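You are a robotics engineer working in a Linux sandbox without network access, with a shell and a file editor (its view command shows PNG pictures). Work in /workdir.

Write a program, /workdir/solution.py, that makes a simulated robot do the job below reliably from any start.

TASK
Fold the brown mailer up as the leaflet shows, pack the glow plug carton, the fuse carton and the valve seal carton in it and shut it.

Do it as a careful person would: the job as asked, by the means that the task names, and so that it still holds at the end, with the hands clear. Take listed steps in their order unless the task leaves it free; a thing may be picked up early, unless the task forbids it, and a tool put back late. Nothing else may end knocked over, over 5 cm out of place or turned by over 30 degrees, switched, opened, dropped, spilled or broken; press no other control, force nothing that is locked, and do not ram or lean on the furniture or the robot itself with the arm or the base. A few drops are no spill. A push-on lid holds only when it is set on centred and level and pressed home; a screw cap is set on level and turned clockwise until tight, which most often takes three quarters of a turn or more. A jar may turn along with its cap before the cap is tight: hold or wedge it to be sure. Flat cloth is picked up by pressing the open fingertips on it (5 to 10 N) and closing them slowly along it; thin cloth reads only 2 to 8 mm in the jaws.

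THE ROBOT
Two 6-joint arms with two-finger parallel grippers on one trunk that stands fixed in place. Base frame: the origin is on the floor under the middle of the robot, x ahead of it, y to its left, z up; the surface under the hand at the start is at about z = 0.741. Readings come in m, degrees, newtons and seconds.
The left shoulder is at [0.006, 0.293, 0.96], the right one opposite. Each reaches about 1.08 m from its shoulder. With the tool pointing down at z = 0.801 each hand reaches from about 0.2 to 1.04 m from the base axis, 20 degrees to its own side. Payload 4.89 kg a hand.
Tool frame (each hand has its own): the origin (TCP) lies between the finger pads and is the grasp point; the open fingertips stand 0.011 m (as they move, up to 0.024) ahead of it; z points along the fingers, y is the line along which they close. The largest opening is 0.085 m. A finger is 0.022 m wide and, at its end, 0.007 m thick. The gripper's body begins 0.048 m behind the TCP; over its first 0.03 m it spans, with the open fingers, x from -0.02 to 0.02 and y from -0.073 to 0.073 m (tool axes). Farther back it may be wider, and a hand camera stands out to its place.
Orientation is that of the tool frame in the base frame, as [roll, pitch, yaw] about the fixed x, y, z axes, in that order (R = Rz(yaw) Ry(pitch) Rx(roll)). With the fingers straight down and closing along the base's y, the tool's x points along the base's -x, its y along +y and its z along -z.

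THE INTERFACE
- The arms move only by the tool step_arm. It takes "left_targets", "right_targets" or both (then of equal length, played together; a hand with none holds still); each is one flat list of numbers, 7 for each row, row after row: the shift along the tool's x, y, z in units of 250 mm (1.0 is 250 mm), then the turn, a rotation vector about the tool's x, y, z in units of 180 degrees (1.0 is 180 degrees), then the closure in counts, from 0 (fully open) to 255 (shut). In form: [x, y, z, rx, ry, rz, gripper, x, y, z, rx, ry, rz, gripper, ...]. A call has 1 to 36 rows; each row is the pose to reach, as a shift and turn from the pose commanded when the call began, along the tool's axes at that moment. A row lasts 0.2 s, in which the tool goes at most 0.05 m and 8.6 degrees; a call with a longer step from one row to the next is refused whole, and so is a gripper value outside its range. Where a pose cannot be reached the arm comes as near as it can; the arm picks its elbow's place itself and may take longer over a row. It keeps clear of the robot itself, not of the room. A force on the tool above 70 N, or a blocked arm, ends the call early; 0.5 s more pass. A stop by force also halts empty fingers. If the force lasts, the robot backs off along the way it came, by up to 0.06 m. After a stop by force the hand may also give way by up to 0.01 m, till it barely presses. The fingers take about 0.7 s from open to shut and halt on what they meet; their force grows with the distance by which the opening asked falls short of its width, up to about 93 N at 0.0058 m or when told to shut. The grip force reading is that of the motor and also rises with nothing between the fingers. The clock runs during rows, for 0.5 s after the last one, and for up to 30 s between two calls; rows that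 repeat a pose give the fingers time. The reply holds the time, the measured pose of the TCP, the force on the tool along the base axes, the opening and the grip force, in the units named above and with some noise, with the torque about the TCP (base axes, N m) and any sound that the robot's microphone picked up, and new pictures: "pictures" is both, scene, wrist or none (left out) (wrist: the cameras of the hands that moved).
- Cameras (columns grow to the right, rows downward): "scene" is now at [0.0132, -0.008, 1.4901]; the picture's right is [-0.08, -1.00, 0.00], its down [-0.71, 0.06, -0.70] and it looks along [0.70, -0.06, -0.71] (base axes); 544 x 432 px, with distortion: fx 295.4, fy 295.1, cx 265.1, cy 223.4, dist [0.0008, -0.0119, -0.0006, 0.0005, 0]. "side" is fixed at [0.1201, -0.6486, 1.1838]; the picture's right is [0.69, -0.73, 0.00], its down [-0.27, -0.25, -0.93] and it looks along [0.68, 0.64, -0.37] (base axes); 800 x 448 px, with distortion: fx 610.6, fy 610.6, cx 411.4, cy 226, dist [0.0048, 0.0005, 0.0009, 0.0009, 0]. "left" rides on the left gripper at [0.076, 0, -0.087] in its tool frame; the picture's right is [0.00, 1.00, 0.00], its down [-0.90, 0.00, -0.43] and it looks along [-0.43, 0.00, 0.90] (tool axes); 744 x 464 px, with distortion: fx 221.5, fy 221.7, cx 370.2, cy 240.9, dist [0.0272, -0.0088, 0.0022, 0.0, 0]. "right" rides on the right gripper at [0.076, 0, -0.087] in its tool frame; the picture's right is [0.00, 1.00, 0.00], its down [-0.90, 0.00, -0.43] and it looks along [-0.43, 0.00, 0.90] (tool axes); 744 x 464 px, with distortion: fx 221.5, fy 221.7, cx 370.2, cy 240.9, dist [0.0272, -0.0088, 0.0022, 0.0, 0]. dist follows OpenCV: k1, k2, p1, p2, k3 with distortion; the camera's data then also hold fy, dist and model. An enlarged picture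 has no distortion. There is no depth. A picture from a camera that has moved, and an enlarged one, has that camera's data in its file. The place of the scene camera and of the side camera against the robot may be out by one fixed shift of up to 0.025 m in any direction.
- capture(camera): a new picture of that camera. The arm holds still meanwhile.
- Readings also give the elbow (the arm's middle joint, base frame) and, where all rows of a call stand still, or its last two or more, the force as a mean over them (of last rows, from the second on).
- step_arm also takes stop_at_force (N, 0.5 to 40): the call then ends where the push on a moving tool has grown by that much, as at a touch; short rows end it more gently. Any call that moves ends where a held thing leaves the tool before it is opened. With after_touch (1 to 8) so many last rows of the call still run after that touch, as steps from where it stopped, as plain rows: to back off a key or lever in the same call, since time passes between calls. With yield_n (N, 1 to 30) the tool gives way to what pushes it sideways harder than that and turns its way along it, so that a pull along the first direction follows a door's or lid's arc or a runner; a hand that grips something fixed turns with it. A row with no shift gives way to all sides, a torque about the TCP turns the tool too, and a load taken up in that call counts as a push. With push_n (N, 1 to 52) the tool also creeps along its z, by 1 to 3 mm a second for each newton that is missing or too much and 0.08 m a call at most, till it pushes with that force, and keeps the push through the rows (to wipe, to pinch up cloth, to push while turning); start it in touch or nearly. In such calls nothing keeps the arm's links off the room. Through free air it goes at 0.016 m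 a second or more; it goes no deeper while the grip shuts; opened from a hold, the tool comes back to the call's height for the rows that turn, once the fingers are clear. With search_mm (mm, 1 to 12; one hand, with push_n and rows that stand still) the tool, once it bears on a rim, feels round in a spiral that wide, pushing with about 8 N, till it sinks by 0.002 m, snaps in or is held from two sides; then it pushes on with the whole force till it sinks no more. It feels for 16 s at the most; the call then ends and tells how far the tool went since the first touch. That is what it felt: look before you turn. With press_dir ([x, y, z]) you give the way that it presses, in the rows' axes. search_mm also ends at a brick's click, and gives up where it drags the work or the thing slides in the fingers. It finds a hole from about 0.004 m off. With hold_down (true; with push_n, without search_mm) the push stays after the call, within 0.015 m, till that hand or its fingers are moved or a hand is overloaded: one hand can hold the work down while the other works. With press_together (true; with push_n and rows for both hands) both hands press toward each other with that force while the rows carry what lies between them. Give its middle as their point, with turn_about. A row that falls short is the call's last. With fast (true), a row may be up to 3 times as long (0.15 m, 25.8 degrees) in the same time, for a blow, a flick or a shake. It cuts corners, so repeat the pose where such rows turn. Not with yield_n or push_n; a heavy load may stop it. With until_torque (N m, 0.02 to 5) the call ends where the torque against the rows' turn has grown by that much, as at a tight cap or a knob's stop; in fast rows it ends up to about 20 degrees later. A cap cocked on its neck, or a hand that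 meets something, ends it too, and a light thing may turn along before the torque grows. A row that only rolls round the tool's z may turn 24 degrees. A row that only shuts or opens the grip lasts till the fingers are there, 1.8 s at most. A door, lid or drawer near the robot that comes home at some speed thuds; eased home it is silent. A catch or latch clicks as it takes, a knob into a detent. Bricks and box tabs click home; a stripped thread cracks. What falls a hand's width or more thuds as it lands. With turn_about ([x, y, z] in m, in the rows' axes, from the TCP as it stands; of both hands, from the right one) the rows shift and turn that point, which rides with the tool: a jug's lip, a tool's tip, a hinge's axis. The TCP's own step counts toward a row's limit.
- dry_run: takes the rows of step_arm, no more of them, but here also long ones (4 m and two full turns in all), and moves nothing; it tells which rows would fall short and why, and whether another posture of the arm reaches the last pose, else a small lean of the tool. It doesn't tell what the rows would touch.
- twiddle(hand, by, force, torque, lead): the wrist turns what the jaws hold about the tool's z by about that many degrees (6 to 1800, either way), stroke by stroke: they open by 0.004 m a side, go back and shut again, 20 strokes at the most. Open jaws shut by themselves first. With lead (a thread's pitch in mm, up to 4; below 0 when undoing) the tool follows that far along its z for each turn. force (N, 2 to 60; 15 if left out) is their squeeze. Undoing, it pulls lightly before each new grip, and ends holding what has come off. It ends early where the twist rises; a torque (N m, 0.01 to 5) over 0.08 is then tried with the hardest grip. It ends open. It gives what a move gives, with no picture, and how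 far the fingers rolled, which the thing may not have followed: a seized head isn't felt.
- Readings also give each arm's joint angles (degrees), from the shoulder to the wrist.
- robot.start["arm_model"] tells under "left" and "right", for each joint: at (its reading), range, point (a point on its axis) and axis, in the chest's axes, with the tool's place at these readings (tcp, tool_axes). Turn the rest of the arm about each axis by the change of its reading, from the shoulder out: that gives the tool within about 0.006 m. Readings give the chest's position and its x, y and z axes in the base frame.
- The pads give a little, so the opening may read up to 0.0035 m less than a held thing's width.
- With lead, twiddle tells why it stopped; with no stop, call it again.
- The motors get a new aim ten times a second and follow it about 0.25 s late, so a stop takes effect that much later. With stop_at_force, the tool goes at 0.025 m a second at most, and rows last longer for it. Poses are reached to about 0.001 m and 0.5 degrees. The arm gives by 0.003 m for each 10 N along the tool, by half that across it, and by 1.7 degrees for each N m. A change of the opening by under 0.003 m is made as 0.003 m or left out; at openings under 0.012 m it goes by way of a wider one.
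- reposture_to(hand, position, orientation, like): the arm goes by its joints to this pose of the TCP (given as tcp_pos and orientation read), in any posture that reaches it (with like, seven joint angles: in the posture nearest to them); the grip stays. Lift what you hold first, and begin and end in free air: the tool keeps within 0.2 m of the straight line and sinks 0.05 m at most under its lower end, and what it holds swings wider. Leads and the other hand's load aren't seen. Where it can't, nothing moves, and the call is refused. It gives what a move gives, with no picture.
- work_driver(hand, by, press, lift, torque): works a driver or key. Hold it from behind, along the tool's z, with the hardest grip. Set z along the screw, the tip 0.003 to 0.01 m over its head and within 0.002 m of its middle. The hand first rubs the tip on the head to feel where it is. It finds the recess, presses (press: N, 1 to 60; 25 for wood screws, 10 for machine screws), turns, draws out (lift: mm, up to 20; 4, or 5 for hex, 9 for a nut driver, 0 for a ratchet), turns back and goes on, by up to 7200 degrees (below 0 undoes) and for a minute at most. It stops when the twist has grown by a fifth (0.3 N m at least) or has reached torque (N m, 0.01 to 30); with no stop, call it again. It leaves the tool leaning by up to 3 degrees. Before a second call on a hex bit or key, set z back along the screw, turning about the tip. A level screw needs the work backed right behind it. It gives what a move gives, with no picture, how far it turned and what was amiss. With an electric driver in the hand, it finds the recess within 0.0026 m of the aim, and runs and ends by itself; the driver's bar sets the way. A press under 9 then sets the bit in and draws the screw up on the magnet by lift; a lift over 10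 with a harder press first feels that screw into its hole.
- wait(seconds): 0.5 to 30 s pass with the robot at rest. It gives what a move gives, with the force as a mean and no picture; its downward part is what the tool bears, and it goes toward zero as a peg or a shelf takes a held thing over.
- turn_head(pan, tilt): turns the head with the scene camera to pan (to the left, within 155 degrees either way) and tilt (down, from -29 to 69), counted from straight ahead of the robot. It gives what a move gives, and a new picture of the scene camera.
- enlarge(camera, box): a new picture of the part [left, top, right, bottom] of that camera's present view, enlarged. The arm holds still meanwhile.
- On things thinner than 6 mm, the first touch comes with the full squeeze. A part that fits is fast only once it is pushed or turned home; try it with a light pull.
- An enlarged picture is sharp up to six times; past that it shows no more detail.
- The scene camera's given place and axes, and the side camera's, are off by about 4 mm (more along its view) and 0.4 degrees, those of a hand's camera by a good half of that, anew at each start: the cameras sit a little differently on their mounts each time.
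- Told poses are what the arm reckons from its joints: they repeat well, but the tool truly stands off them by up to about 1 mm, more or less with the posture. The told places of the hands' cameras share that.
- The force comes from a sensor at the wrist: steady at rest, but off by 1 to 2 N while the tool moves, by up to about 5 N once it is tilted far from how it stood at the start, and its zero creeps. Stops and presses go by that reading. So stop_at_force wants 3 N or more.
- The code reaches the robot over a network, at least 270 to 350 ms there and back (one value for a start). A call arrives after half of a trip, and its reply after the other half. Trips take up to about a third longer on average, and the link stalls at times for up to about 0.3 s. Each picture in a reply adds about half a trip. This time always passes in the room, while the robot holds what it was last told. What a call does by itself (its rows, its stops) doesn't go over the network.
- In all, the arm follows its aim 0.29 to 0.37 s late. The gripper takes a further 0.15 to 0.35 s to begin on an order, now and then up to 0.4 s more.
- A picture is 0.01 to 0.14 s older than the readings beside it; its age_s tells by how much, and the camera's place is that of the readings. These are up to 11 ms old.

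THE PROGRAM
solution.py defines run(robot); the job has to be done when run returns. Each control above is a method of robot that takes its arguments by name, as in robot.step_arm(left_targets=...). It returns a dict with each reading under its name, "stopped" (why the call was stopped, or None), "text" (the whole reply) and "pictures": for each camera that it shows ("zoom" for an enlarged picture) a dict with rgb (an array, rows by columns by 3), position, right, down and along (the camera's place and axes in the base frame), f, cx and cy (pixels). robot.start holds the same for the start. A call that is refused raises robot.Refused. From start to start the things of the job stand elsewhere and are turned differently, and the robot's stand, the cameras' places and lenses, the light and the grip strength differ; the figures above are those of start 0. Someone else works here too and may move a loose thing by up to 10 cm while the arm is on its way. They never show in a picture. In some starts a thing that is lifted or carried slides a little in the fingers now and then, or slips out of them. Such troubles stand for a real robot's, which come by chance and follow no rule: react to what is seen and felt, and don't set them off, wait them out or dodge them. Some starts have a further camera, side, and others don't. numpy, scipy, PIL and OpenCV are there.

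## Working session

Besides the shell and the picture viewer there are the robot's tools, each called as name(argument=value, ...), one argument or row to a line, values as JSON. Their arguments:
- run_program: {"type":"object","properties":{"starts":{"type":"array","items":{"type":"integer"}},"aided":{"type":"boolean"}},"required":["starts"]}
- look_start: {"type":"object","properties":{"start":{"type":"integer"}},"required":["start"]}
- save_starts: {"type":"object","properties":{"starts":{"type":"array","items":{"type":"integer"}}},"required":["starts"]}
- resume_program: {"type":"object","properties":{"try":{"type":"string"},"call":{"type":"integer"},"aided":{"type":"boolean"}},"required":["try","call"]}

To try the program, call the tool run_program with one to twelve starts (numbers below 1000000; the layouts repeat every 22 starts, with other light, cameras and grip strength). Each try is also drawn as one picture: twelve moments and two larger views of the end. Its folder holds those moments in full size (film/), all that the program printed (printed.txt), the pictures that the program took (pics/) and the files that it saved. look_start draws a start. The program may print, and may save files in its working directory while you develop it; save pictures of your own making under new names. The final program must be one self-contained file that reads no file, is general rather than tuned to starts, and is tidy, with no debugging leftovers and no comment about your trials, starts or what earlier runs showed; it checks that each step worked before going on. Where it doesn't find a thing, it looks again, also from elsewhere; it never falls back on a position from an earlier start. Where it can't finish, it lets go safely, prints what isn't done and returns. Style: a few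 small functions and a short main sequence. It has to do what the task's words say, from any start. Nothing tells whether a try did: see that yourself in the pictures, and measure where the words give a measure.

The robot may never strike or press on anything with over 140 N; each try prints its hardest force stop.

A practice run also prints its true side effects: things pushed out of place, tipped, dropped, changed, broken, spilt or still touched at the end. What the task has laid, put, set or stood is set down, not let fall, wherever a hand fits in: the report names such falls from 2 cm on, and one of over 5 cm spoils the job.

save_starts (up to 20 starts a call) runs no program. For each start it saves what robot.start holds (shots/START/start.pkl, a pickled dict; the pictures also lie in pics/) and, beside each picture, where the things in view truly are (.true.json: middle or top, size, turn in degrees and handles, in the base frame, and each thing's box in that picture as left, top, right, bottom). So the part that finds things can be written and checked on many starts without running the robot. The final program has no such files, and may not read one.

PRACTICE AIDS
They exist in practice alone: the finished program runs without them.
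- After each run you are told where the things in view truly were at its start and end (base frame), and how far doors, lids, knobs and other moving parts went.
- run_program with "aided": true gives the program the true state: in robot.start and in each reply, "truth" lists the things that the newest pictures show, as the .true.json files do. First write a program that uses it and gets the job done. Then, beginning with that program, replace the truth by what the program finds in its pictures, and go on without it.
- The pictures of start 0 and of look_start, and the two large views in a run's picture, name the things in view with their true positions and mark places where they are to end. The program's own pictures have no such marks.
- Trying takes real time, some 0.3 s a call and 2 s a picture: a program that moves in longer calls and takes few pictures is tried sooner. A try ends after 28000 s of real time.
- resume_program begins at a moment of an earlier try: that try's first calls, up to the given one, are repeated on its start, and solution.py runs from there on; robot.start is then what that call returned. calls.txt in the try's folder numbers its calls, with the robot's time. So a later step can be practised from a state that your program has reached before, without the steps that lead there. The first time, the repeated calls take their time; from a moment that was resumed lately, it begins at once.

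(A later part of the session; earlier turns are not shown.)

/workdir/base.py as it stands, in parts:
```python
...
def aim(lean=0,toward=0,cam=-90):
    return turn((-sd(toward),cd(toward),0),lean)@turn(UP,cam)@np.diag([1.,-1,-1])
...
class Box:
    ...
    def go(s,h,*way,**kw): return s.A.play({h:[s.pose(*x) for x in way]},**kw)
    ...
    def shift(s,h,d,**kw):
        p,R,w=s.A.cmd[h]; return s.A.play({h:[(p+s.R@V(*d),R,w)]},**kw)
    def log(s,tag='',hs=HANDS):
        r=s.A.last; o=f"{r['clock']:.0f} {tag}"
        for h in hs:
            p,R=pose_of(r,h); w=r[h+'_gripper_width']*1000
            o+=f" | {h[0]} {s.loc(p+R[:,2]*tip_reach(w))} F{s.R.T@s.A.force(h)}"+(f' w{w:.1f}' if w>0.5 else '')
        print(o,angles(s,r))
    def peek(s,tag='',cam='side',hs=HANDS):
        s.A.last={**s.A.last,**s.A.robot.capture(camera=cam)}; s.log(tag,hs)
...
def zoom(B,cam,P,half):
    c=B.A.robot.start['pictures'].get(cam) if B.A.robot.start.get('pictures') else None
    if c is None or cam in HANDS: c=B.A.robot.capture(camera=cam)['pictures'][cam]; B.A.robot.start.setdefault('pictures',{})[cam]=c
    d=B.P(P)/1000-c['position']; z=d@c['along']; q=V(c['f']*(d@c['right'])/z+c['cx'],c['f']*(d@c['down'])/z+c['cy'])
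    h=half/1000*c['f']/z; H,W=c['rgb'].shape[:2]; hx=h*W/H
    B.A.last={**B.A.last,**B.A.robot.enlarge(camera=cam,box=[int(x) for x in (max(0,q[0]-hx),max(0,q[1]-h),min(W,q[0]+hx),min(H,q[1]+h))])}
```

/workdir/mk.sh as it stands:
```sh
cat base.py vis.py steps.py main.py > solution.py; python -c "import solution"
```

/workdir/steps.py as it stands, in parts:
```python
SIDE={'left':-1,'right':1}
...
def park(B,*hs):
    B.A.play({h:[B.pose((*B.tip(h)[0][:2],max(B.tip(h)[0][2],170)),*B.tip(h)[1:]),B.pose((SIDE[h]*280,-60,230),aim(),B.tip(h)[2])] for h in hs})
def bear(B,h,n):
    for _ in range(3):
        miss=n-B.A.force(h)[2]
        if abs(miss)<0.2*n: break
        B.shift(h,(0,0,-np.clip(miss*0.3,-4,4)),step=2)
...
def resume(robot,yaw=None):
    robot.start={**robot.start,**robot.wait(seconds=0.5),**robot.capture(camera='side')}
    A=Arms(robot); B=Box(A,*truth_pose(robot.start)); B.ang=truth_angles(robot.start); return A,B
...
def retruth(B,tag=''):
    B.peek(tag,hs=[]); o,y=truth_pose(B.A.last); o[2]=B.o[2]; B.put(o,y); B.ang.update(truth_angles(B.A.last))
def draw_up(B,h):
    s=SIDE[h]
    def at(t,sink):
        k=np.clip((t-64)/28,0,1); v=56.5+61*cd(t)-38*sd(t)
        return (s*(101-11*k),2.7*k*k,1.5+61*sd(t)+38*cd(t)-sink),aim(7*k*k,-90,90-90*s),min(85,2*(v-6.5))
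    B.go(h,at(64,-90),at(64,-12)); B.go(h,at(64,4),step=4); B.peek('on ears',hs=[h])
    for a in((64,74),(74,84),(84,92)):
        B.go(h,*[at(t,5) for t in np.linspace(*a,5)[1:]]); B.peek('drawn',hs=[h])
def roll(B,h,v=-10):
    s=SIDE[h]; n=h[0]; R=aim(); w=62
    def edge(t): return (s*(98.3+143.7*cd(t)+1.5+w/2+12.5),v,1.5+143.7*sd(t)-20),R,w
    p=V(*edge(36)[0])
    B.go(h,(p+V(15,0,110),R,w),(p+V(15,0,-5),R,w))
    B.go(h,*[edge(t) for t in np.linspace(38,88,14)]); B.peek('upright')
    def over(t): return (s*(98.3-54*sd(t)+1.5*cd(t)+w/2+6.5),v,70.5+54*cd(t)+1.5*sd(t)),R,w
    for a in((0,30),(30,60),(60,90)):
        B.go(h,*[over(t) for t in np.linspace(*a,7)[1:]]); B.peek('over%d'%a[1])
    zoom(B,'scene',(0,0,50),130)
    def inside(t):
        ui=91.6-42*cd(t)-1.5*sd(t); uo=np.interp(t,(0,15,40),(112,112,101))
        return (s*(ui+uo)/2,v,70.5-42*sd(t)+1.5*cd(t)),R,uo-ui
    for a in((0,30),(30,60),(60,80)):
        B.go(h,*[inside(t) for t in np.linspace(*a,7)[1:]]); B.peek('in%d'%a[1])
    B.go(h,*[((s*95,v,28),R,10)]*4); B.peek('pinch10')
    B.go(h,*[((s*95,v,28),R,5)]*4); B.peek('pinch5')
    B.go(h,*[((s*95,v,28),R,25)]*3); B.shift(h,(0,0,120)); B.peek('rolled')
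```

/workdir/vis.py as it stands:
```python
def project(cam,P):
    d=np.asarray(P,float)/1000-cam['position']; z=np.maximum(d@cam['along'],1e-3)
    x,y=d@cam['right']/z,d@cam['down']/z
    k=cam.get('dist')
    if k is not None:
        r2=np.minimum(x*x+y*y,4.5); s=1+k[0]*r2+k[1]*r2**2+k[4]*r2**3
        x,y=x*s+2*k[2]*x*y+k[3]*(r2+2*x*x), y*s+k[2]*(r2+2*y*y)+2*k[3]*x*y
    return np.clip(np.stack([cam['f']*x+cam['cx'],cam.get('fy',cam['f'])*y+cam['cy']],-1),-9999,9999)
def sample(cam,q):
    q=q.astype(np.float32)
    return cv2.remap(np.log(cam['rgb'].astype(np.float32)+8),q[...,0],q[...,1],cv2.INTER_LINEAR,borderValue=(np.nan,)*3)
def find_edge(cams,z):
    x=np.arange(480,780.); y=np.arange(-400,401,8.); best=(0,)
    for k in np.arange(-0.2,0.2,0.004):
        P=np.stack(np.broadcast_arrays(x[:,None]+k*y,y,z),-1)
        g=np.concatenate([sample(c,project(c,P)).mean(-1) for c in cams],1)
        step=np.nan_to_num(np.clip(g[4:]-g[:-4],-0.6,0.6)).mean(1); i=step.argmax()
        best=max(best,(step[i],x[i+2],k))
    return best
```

resume_program(
  try="runs/016_start11",
  call=105,
  aided=true,
)

```text
start 11: the program ran to its end; ended at 295 s after 44 calls; force stops 2, the hardest at 84 N; side effects: post box right side is still touched; post box right inner is still touched; picture: runs/017_start11/film.png
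truly, at the start (base frame, m): brown mailer middle [0.723, 0.068, 0.749], turned -90.0 degrees; glow plug carton middle [0.931, 0.284, 0.757], turned 4.0 degrees; brown mailer inside top [0.727, 0.068, 0.75], turned -90.0 degrees; fuse carton middle [0.776, -0.338, 0.755], turned -60.0 degrees; valve seal carton middle [0.628, -0.256, 0.756], turned -49.0 degrees; brown mailer left front ear middle [0.634, 0.188, 0.749], turned to -0.0 degrees (shut 90.0, open 0.0); brown mailer right front ear middle [0.632, -0.052, 0.749], turned to -0.0 degrees (shut 90.0, open 0.0); brown mailer front wall middle [0.632, 0.068, 0.749], turned to 0.0 degrees (shut 90.0, open 0.0); brown mailer right inner wall middle [0.722, -0.14, 0.749], turned to 0.0 degrees (shut 90.0, open 0.0); brown mailer right wall top middle [0.722, -0.103, 0.749], turned to 0.0 degrees (shut 90.0, open 0.0); brown mailer left outer wall middle [0.723, 0.201, 0.749], turned to -0.0 degrees (shut 90.0, open 0.0); brown mailer right outer wall middle [0.722, -0.065, 0.749], turned to -0.0 degrees (shut 90.0, open 0.0); brown mailer left wall top middle [0.723, 0.239, 0.749], turned to 0.0 degrees (shut 90.0, open 0.0); brown mailer left inner wall middle [0.724, 0.276, 0.749], turned to 0.0 degrees (shut 90.0, open 0.0); brown mailer left back ear middle [0.813, 0.188, 0.749], turned to 0.0 degrees (shut 90.0, open 0.0); brown mailer right back ear middle [0.812, -0.053, 0.749], turned to 0.0 degrees (shut 90.0, open 0.0)
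truly, at the end (base frame, m): brown mailer middle [0.536, -0.145, 0.9], turned -78.0 degrees; glow plug carton middle [0.931, 0.284, 0.757], turned 4.0 degrees; brown mailer inside top [0.54, -0.144, 0.899], turned -78.0 degrees; fuse carton middle [0.776, -0.338, 0.755], turned -60.0 degrees; valve seal carton middle [0.628, -0.256, 0.756], turned -49.0 degrees; brown mailer right wall top middle [0.595, -0.199, 0.99], turned to 57.5 degrees (shut 90.0, open 0.0); brown mailer right front ear middle [0.546, -0.208, 0.987], turned to 89.2 degrees (shut 90.0, open 0.0); brown mailer right outer wall middle [0.575, -0.217, 0.966], turned to 88.3 degrees (shut 90.0, open 0.0); brown mailer right inner wall middle [0.575, -0.193, 0.963], turned to 93.4 degrees (shut 90.0, open 0.0); brown mailer right back ear middle [0.604, -0.217, 0.944], turned to 89.2 degrees (shut 90.0, open 0.0); brown mailer front wall middle [0.506, -0.122, 0.96], turned to 81.4 degrees (shut 90.0, open 0.0); brown mailer right lid wing middle [0.687, -0.198, 0.988], turned to 0.9 degrees (shut 90.0, open 0.0); brown mailer back wall middle [0.605, -0.136, 0.887], turned to 81.4 degrees (shut 90.0, open 0.0); brown mailer lid middle [0.666, -0.098, 0.94], turned to -0.4 degrees (shut 90.0, open 0.0); brown mailer tuck flap middle [0.725, -0.061, 0.991], turned to 1.1 degrees (shut 90.0, open 0.0); brown mailer left front ear middle [0.506, -0.03, 0.903], turned to 63.1 degrees (shut 90.0, open 0.0)
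truly, parts that move: brown mailer left front ear turns from 90 (shut) to 0 (open) degrees: -0 at the start, -0 to 151.4 on the way, 63.1 at the end; brown mailer right front ear turns from 90 (shut) to 0 (open) degrees: -0 at the start, -0 to 144.1 on the way, 89.2 at the end; brown mailer front wall turns from 90 (shut) to 0 (open) degrees: 0 at the start, -3.9 to 131.9 on the way, 81.4 at the end; brown mailer right inner wall turns from 90 (shut) to 0 (open) degrees: 0 at the start, -0.1 to 110.6 on the way, 93.4 at the end; brown mailer right wall top turns from 90 (shut) to 0 (open) degrees: 0 at the start, -0.2 to 77.3 on the way, 57.5 at the end; brown mailer left outer wall turns from 90 (shut) to 0 (open) degrees: -0 at the start, -0 to 9.8 on the way, 9.7 at the end; brown mailer right outer wall turns from 90 (shut) to 0 (open) degrees: -0 at the start, -0 to 90.4 on the way, 88.3 at the end; brown mailer left wall top turns from 90 (shut) to 0 (open) degrees: 0 at the start, 0 to 6.3 on the way, 6.3 at the end
 t0 lbe=80 lfe=80 rfe=76 rlw=1 row=40
245 on ears | l [-100.2    1.    70.9] F[0.  0.7 4.1] w85.3 M[0. 0. 2.] 0 t0 bw=64 fw=63 lbe=80 lfe=80 rbe=80 tf=1
247 drawn | l [-96.8   1.   67.6] F[-0.8  0.4  4.3] w60.0 M[0. 0. 2.] 0 t0 bw=74 fw=75 lbe=85 lfe=85 rbe=80 tf=1
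249 drawn | l [-93.3   2.   63.6] F[-1.1  1.   5.1] w37.2 M[0. 0. 2.] 0 t0 bw=78 fw=85 lbe=84 lfe=90 rbe=80 tf=1
251 drawn | l [-90.1   3.1  59.4] F[-1.  -0.7  7.8] w18.0 M[0. 0. 2.] 0 t0 bw=80 fw=86 lbe=85 lfe=91 rfe=79 tf=1
258 upright | l [-90.    3.2  59.3] F[-0.5 -0.   6.8] w18.0 | r [148.4  -9.3 125.5] F[ 0.9  0.5 -0.2] w62.0 M[0. 0. 2.] 0 t0 bw=81 fw=86 lbe=85 lfe=91 riw=4 rlw=1 row=84 rwt=4
261 over30 | l [-90.2   3.2  59.3] F[-1.1 -0.3  7. ] w18.0 | r [110.2  -9.  118.8] F[ 1.9 -0.5  0.4] w61.6 M[0. 0. 2.] 0 t0 lbe=85 lfe=91 rbe=90 rfe=90 riw=13 rlw=1 row=90 rwt=18
263 over60 | l [-89.9   3.3  59.3] F[-0.3 -0.1  7.3] w18.0 | r [89.8 -9.1 99.7] F[1.7 0.9 1.2] w62.0 M[0. 0. 2.] 0 t0 lbe=85 lfe=91 rbe=90 rfe=90 riw=13 rlw=1 row=90 rwt=45
266 over90 | l [-90.    3.1  59.1] F[-0.5 -0.2  6.6] w18.4 | r [81.9 -9.  73.5] F[0.5 0.7 2.2] w62.0 M[0. 0. 2.] 0 t0 fw=86 lbe=85 lfe=91 rbe=90 rfe=90 riw=28 rlw=1 row=90 rwt=63
269 in30 | l [-90.    2.8  58.8] F[-0.3 -0.3  5.7] w18.4 | r [80.2 -9.  52.7] F[-0.   0.1  3.1] w51.6 M[0. 0. 2.] 0 t0 fw=87 lbe=85 lfe=91 rbe=90 rfe=90 riw=50 rlw=1 row=90 rwt=70
273 in60 | l [-90.    2.8  58.4] F[-0.7 -0.1  5.5] w18.4 | r [84.5 -9.2 36.1] F[-1.2 -0.1  2.9] w31.2 M[0. 0. 2.] 0 t0 fw=87 lbe=84 lfe=90 rbe=90 rfe=90 riw=73 rlw=1 row=90 rwt=75
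277 in80 | l [-90.1   3.1  59.2] F[-0.2  1.1  3. ] w18.0 | r [91.6 -9.6 30.7] F[-0.4  0.9  2.6] w18.0 M[1. 0. 2.] 0 t0 fw=86 lbe=80 lfe=90 rbe=89 rfe=89 riw=91 rlw=1 row=89 rwt=77
280 pinch10 | l [-90.1   2.9  59.2] F[-0.3  0.9  3.8] w18.4 | r [94.5 -9.8 29.2] F[-1.3  0.6  3. ] w14.0 M[ 2. -1.  2.] 0 t0 fw=86 lbe=79 lfe=88 rbe=89 rfe=90 riw=102 rlw=1 row=90 rwt=72
282 pinch5 | l [-90.1   2.9  58.9] F[-0.8  0.7  3.1] w18.4 | r [95.  -9.6 29.2] F[ 1.5 -0.7  4.3] w9.2 M[ 0. -1.  2.] 0 t0 fw=87 lbe=79 lfe=88 rbe=90 rfe=90 riw=111 rlw=1 row=90 rwt=69
286 rolled | l [-90.    3.   58.3] F[-0.2  0.4  1.5] w18.4 | r [ 94.8 -10.3 147.9] F[-0.   0.2 -0.7] w25.6 M[33. -1. 75.] 0 t27 lbe=55 lfe=58 liw=6 low=10 lwt=6 rbe=89 rfe=89 riw=95 row=88 rwt=58
294  M[ 225. -100.  153.] 17 t47 bw=81 fw=82 lfe=63 rbe=89 rfe=89 riw=93 rlw=1 row=88 rwt=58 tf=1
294  M[  0.   0. 153.] -0 t47 bw=81 fw=82 lfe=63 rbe=89 rfe=89 riw=93 rlw=1 row=88 rwt=58 tf=1
```

```bash
cd /workdir; cat > z.sh <<'E'
# tile the zoom pictures of a run
python - "$@" <<'P'
import sys,glob,cv2,numpy as np
d=sorted(glob.glob('runs/*'+sys.argv[1]+'*'))[-1]; f=sorted(glob.glob(d+'/pics/*'+(sys.argv[2] if len(sys.argv)>2 else 'zoom')+'.png'))
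if len(sys.argv)>3: f=eval('f['+sys.argv[3]+']')
ims=[cv2.imread(x) for x in f]; ims=[cv2.resize(i,(int(i.shape[1]*420/i.shape[0]),420)) for i in ims]
W=max(i.shape[1] for i in ims); ims=[cv2.copyMakeBorder(i,0,0,0,W-i.shape[1],0) for i in ims]; n=2 if W>600 or len(ims) in(2,4) else 3; n=min(n,len(ims))
ims+=[ims[0]*0]*(-len(ims)%n)
cv2.imwrite('tmp/a.png',np.vstack([np.hstack(ims[i:i+n]) for i in range(0,len(ims),n)])); print([x[-14:] for x in f])
P
E
sh z.sh 017; sed -n 106,125p runs/017_start11/calls.txt | tr '\n' ';'
```

```text
['s/133_zoom.png', 's/149_zoom.png', 's/161_zoom.png', 's/181_zoom.png']
106 235.8 s wait;107 236.1 s capture;108 238.8 s step_arm;109 239.1 s capture;110 243.0 s step_arm;111 244.8 s step_arm;112 245.0 s capture;113 247.0 s step_arm;114 247.2 s capture;115 249.2 s step_arm;116 249.5 s capture;117 251.4 s step_arm;118 251.7 s capture;119 252.1 s enlarge;120 254.2 s step_arm;121 258.0 s step_arm;122 258.3 s capture;123 260.6 s step_arm;124 260.9 s capture;125 263.2 s step_arm;
```

View /workdir/tmp/a.png

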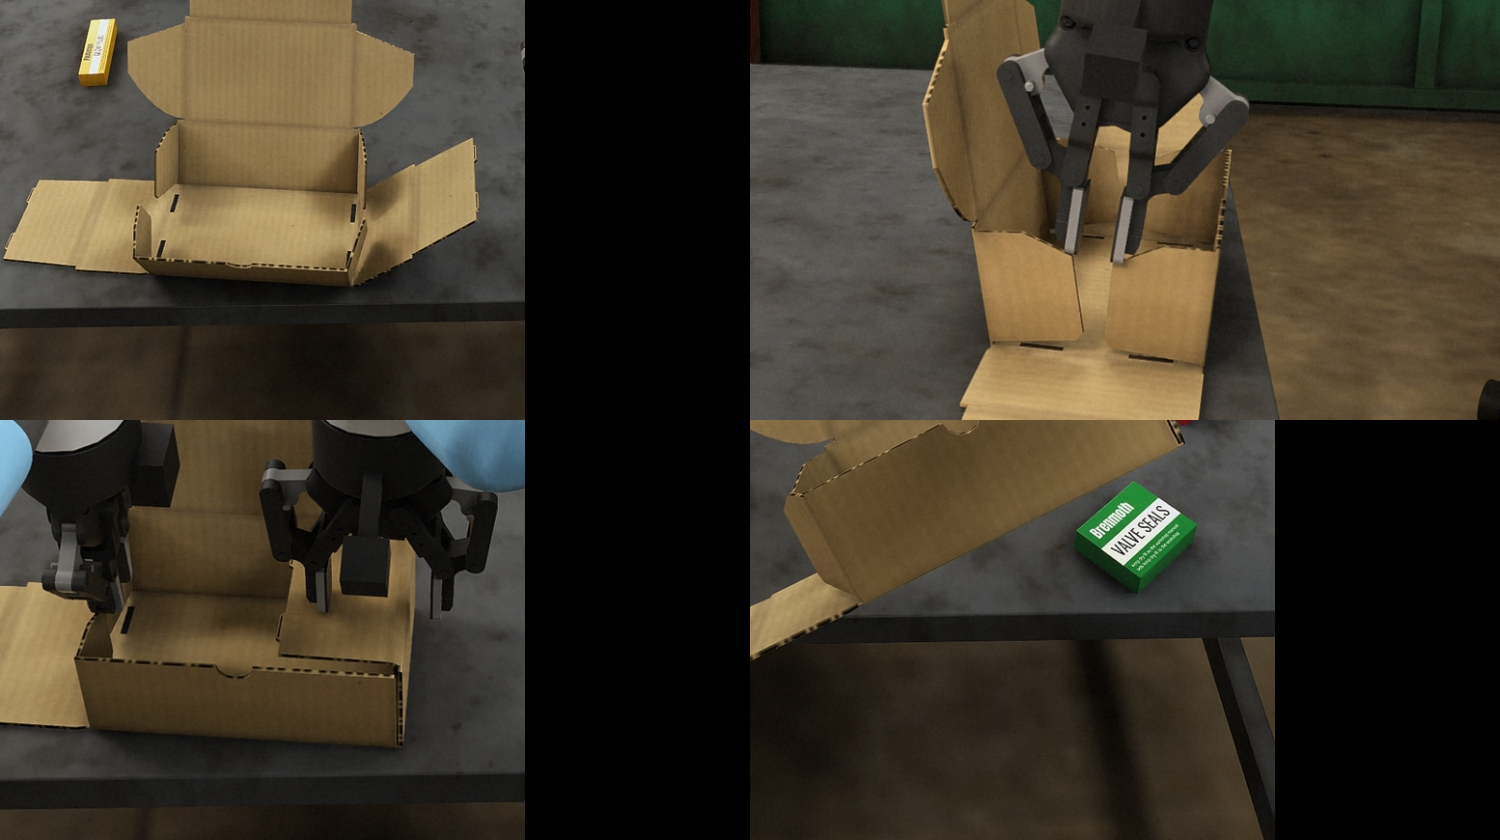

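```bash
cd /workdir; python - <<'E'
s=open('steps.py').read()
a=s.index('def draw_up'); b=s.index('def roll')
s=s[:a]+'''def draw_up(B,h):
    s=SIDE[h]
    def at(k,lift=0): return (s*(101-6*k),6*k*k,67-7*k+lift),aim(10*k*k,-90,90-90*s),85-51*k
    B.go(h,at(0,100),at(0,18)); B.go(h,at(0),step=4); B.log('on ears',hs=[h])
    B.go(h,*[at(t) for t in np.linspace(0,1,13)[1:]]); B.peek('drawn',hs=[h]); bear(B,h,18); B.peek('drawn',hs=[h])
'''+s[b:]
s=s.replace("for a in((0,30),(30,60),(60,90)):","for a in((0,90),):").replace("over(t) for t in np.linspace(*a,7)","over(t) for t in np.linspace(*a,19)").replace("    zoom(B,'scene',(0,0,50),130)\n    def inside","    def inside")
s=s.replace("R,25)]*3); B.shift(h,(0,0,120)); B.peek('rolled')","R,25)]*3); B.peek('open'); B.go(h,((s*80,v,28),R,60),step=5); B.shift(h,(0,0,120),step=15); B.peek('rolled')")
s=s.replace("B.peek('pinch5')","B.peek('pinch5'); zoom(B,'scene',(90,0,50),70)")
open('steps.py','w').write(s)
E
cat > main.py <<'E'
def run(robot):
    A,B=resume(robot)
    draw_up(B,'left'); zoom(B,'side',(-90,0,60),90)
    roll(B,'right'); park(B,'right')
    B.shift('left',(0,0,60)); park(B,'left'); retruth(B)
    zoom(B,'scene',(0,0,50),130); B.log(hs=[])
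E
sh mk.sh
```

```text
(no output)
```

resume_program(
  try="runs/017_start11",
  call=109,
  aided=true,
)

```text
start 11: the program ran to its end; ended at 298 s after 39 calls; force stops 0; side effects: none; picture: runs/018_start11/film.png
truly, at the start (base frame, m): brown mailer middle [0.723, 0.068, 0.749], turned -90.0 degrees; glow plug carton middle [0.931, 0.284, 0.757], turned 4.0 degrees; brown mailer inside top [0.727, 0.068, 0.75], turned -90.0 degrees; fuse carton middle [0.776, -0.338, 0.755], turned -60.0 degrees; valve seal carton middle [0.628, -0.256, 0.756], turned -49.0 degrees; brown mailer left front ear middle [0.634, 0.188, 0.749], turned to -0.0 degrees (shut 90.0, open 0.0); brown mailer right front ear middle [0.632, -0.052, 0.749], turned to -0.0 degrees (shut 90.0, open 0.0); brown mailer front wall middle [0.632, 0.068, 0.749], turned to 0.0 degrees (shut 90.0, open 0.0); brown mailer right inner wall middle [0.722, -0.14, 0.749], turned to 0.0 degrees (shut 90.0, open 0.0); brown mailer right wall top middle [0.722, -0.103, 0.749], turned to 0.0 degrees (shut 90.0, open 0.0); brown mailer left outer wall middle [0.723, 0.201, 0.749], turned to -0.0 degrees (shut 90.0, open 0.0); brown mailer right outer wall middle [0.722, -0.065, 0.749], turned to -0.0 degrees (shut 90.0, open 0.0); brown mailer left wall top middle [0.723, 0.239, 0.749], turned to 0.0 degrees (shut 90.0, open 0.0); brown mailer left inner wall middle [0.724, 0.276, 0.749], turned to 0.0 degrees (shut 90.0, open 0.0); brown mailer left back ear middle [0.813, 0.188, 0.749], turned to 0.0 degrees (shut 90.0, open 0.0); brown mailer right back ear middle [0.812, -0.053, 0.749], turned to 0.0 degrees (shut 90.0, open 0.0)
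truly, at the end (base frame, m): brown mailer middle [0.656, 0.068, 0.749], turned -95.0 degrees; glow plug carton middle [0.931, 0.284, 0.757], turned 4.0 degrees; brown mailer inside top [0.66, 0.068, 0.75], turned -95.0 degrees; fuse carton middle [0.776, -0.338, 0.755], turned -60.0 degrees; valve seal carton middle [0.628, -0.256, 0.756], turned -49.0 degrees; brown mailer right wall top middle [0.643, -0.073, 0.805], turned to 51.0 degrees (shut 90.0, open 0.0); brown mailer right inner wall middle [0.646, -0.042, 0.824], turned to 52.1 degrees (shut 90.0, open 0.0); brown mailer right lid wing middle [0.738, -0.052, 0.867], turned to 0.9 degrees (shut 90.0, open 0.0); brown mailer left lid wing middle [0.758, 0.173, 0.867], turned to 0.0 degrees (shut 90.0, open 0.0); brown mailer left inner wall middle [0.674, 0.276, 0.75], turned to -0.0 degrees (shut 90.0, open 0.0); brown mailer right front ear middle [0.602, -0.028, 0.789], turned to 76.6 degrees (shut 90.0, open 0.0); brown mailer right outer wall middle [0.645, -0.052, 0.775], turned to 49.9 degrees (shut 90.0, open 0.0); brown mailer left front ear middle [0.619, 0.171, 0.789], turned to 80.6 degrees (shut 90.0, open 0.0); brown mailer left wall top middle [0.671, 0.239, 0.75], turned to -0.0 degrees (shut 90.0, open 0.0); brown mailer right back ear middle [0.689, -0.034, 0.788], turned to 80.1 degrees (shut 90.0, open 0.0); brown mailer left back ear middle [0.707, 0.165, 0.788], turned to 77.9 degrees (shut 90.0, open 0.0)
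truly, parts that move: brown mailer left front ear turns from 90 (shut) to 0 (open) degrees: -0 at the start, -0 to 88.4 on the way, 80.6 at the end; brown mailer right front ear turns from 90 (shut) to 0 (open) degrees: -0 at the start, -0 to 89.9 on the way, 76.6 at the end; brown mailer front wall turns from 90 (shut) to 0 (open) degrees: 0 at the start, 0 to 92.4 on the way, 68.8 at the end; brown mailer right inner wall turns from 90 (shut) to 0 (open) degrees: 0 at the start, 0 to 91.4 on the way, 52.1 at the end; brown mailer right wall top turns from 90 (shut) to 0 (open) degrees: 0 at the start, 0 to 89.1 on the way, 51 at the end; brown mailer left outer wall turns from 90 (shut) to 0 (open) degrees: -0 at the start, -0 to 0.7 on the way, 0.7 at the end; brown mailer right outer wall turns from 90 (shut) to 0 (open) degrees: -0 at the start, -0 to 90.2 on the way, 49.9 at the end; brown mailer left wall top turns from 90 (shut) to 0 (open) degrees: 0 at the start, 0 to 0 on the way, -0 at the end
247 on ears | l [-100.7    0.5   70.7] F[-0.7 -0.3  6.9] w85.6 
250 drawn | l [-94.5   6.5  62.4] F[-1.1  1.2  5.5] w32.4 M[0. 0. 2.] 0 t0 bw=76 fw=89 lbe=81 lfe=88 rfe=84 tf=1
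254 drawn | l [-94.2   7.1  59.3] F[-0.8 -0.7 15. ] w33.5 M[0. 0. 2.] 0 t0 bw=80 fw=92 lbe=82 lfe=88 rfe=88 tf=1
261 upright | l [-94.1   6.9  58.4] F[-0.4 -0.5 12.3] w34.0 | r [148.6  -9.8 125.6] F[0.5 0.4 0.3] w62.4 M[0. 0. 2.] 0 t0 bw=82 fw=92 lbe=82 lfe=88 riw=4 rlw=1 row=84 rwt=4
266 over90 | l [-94.1   6.9  58.2] F[-0.2 -0.4 11.4] w34.0 | r [81.6 -9.2 73.6] F[0.6 1.6 2.4] w62.4 M[0. 0. 2.] 0 t0 fw=92 lbe=82 lfe=88 rbe=90 rfe=90 riw=21 rlw=1 row=90 rwt=69
269 in30 | l [-94.3   6.2  57.9] F[-0.2 -0.  10.1] w34.0 | r [72.8 -8.9 69.1] F[-9.7 -7.6 32.7] w55.2 M[0. 0. 2.] 0 t0 fw=92 lbe=82 lfe=88 rbe=90 rfe=90 riw=26 rlw=1 row=90 rwt=67
273 in60 | l [-94.3   7.1  59.4] F[-0.7  0.   6. ] w33.2 | r [ 84.3 -10.2  35.6] F[-0.7 -0.1  2.1] w32.0 M[0. 0. 2.] 0 t0 fw=89 lbe=81 lfe=88 rbe=90 rfe=90 riw=58 rlw=1 row=90 rwt=89
276 in80 | l [-94.4   7.1  59.5] F[-0.7  0.3  5.8] w33.2 | r [90.4 -9.9 32.5] F[-2.9 -1.   5.8] w19.6 M[0. 0. 2.] 0 t0 fw=89 lbe=80 lfe=88 rbe=89 rfe=89 riw=77 rlw=1 row=89 rwt=88
278 pinch10 | l [-94.1   7.2  59.9] F[-0.2 -0.1  6.8] w32.8 | r [92.8 -9.1 32.7] F[-4.7 -0.1 10.3] w17.6 M[1. 1. 2.] 0 t0 fw=89 lbe=79 lfe=85 rbe=89 rfe=89 riw=86 rlw=1 row=89 rwt=82
280 pinch5 | l [-94.1   7.4  60. ] F[-0.3  0.2  6.6] w32.8 | r [93.1 -9.  32.7] F[-3.6 -1.6  9.2] w16.8 M[2. 1. 2.] 0 t0 fw=89 lbe=79 lfe=85 rbe=89 rfe=89 riw=90 rlw=1 row=89 rwt=79
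284 open | l [-94.2   7.4  60.1] F[-0.8  0.   7.4] w32.8 | r [ 94.8 -10.   28. ] F[-1.1 -0.1  0.9] w25.6 M[2. 1. 2.] 0 t0 fw=89 lbe=78 lfe=85 rbe=89 rfe=89 riw=88 row=89 rwt=79
289 rolled | l [-94.2   7.5  60.1] F[-0.4 -0.1  7.1] w32.8 | r [ 79.6  -9.6 148. ] F[-0.3  0.2 -0.3] w60.4 M[2. 1. 2.] 0 t0 bw=82 fw=88 lbe=78 lfe=85 low=1 riw=52 rlw=1 rwt=51
297  M[2. 1. 2.] 0 t0 lbe=78 lfe=81 rbe=80 rfe=77 riw=52 rlw=1 row=50 rwt=51
297  M[0. 0. 2.] 0 t0 lbe=78 lfe=81 rbe=80 rfe=77 riw=52 rlw=1 row=50 rwt=51
```

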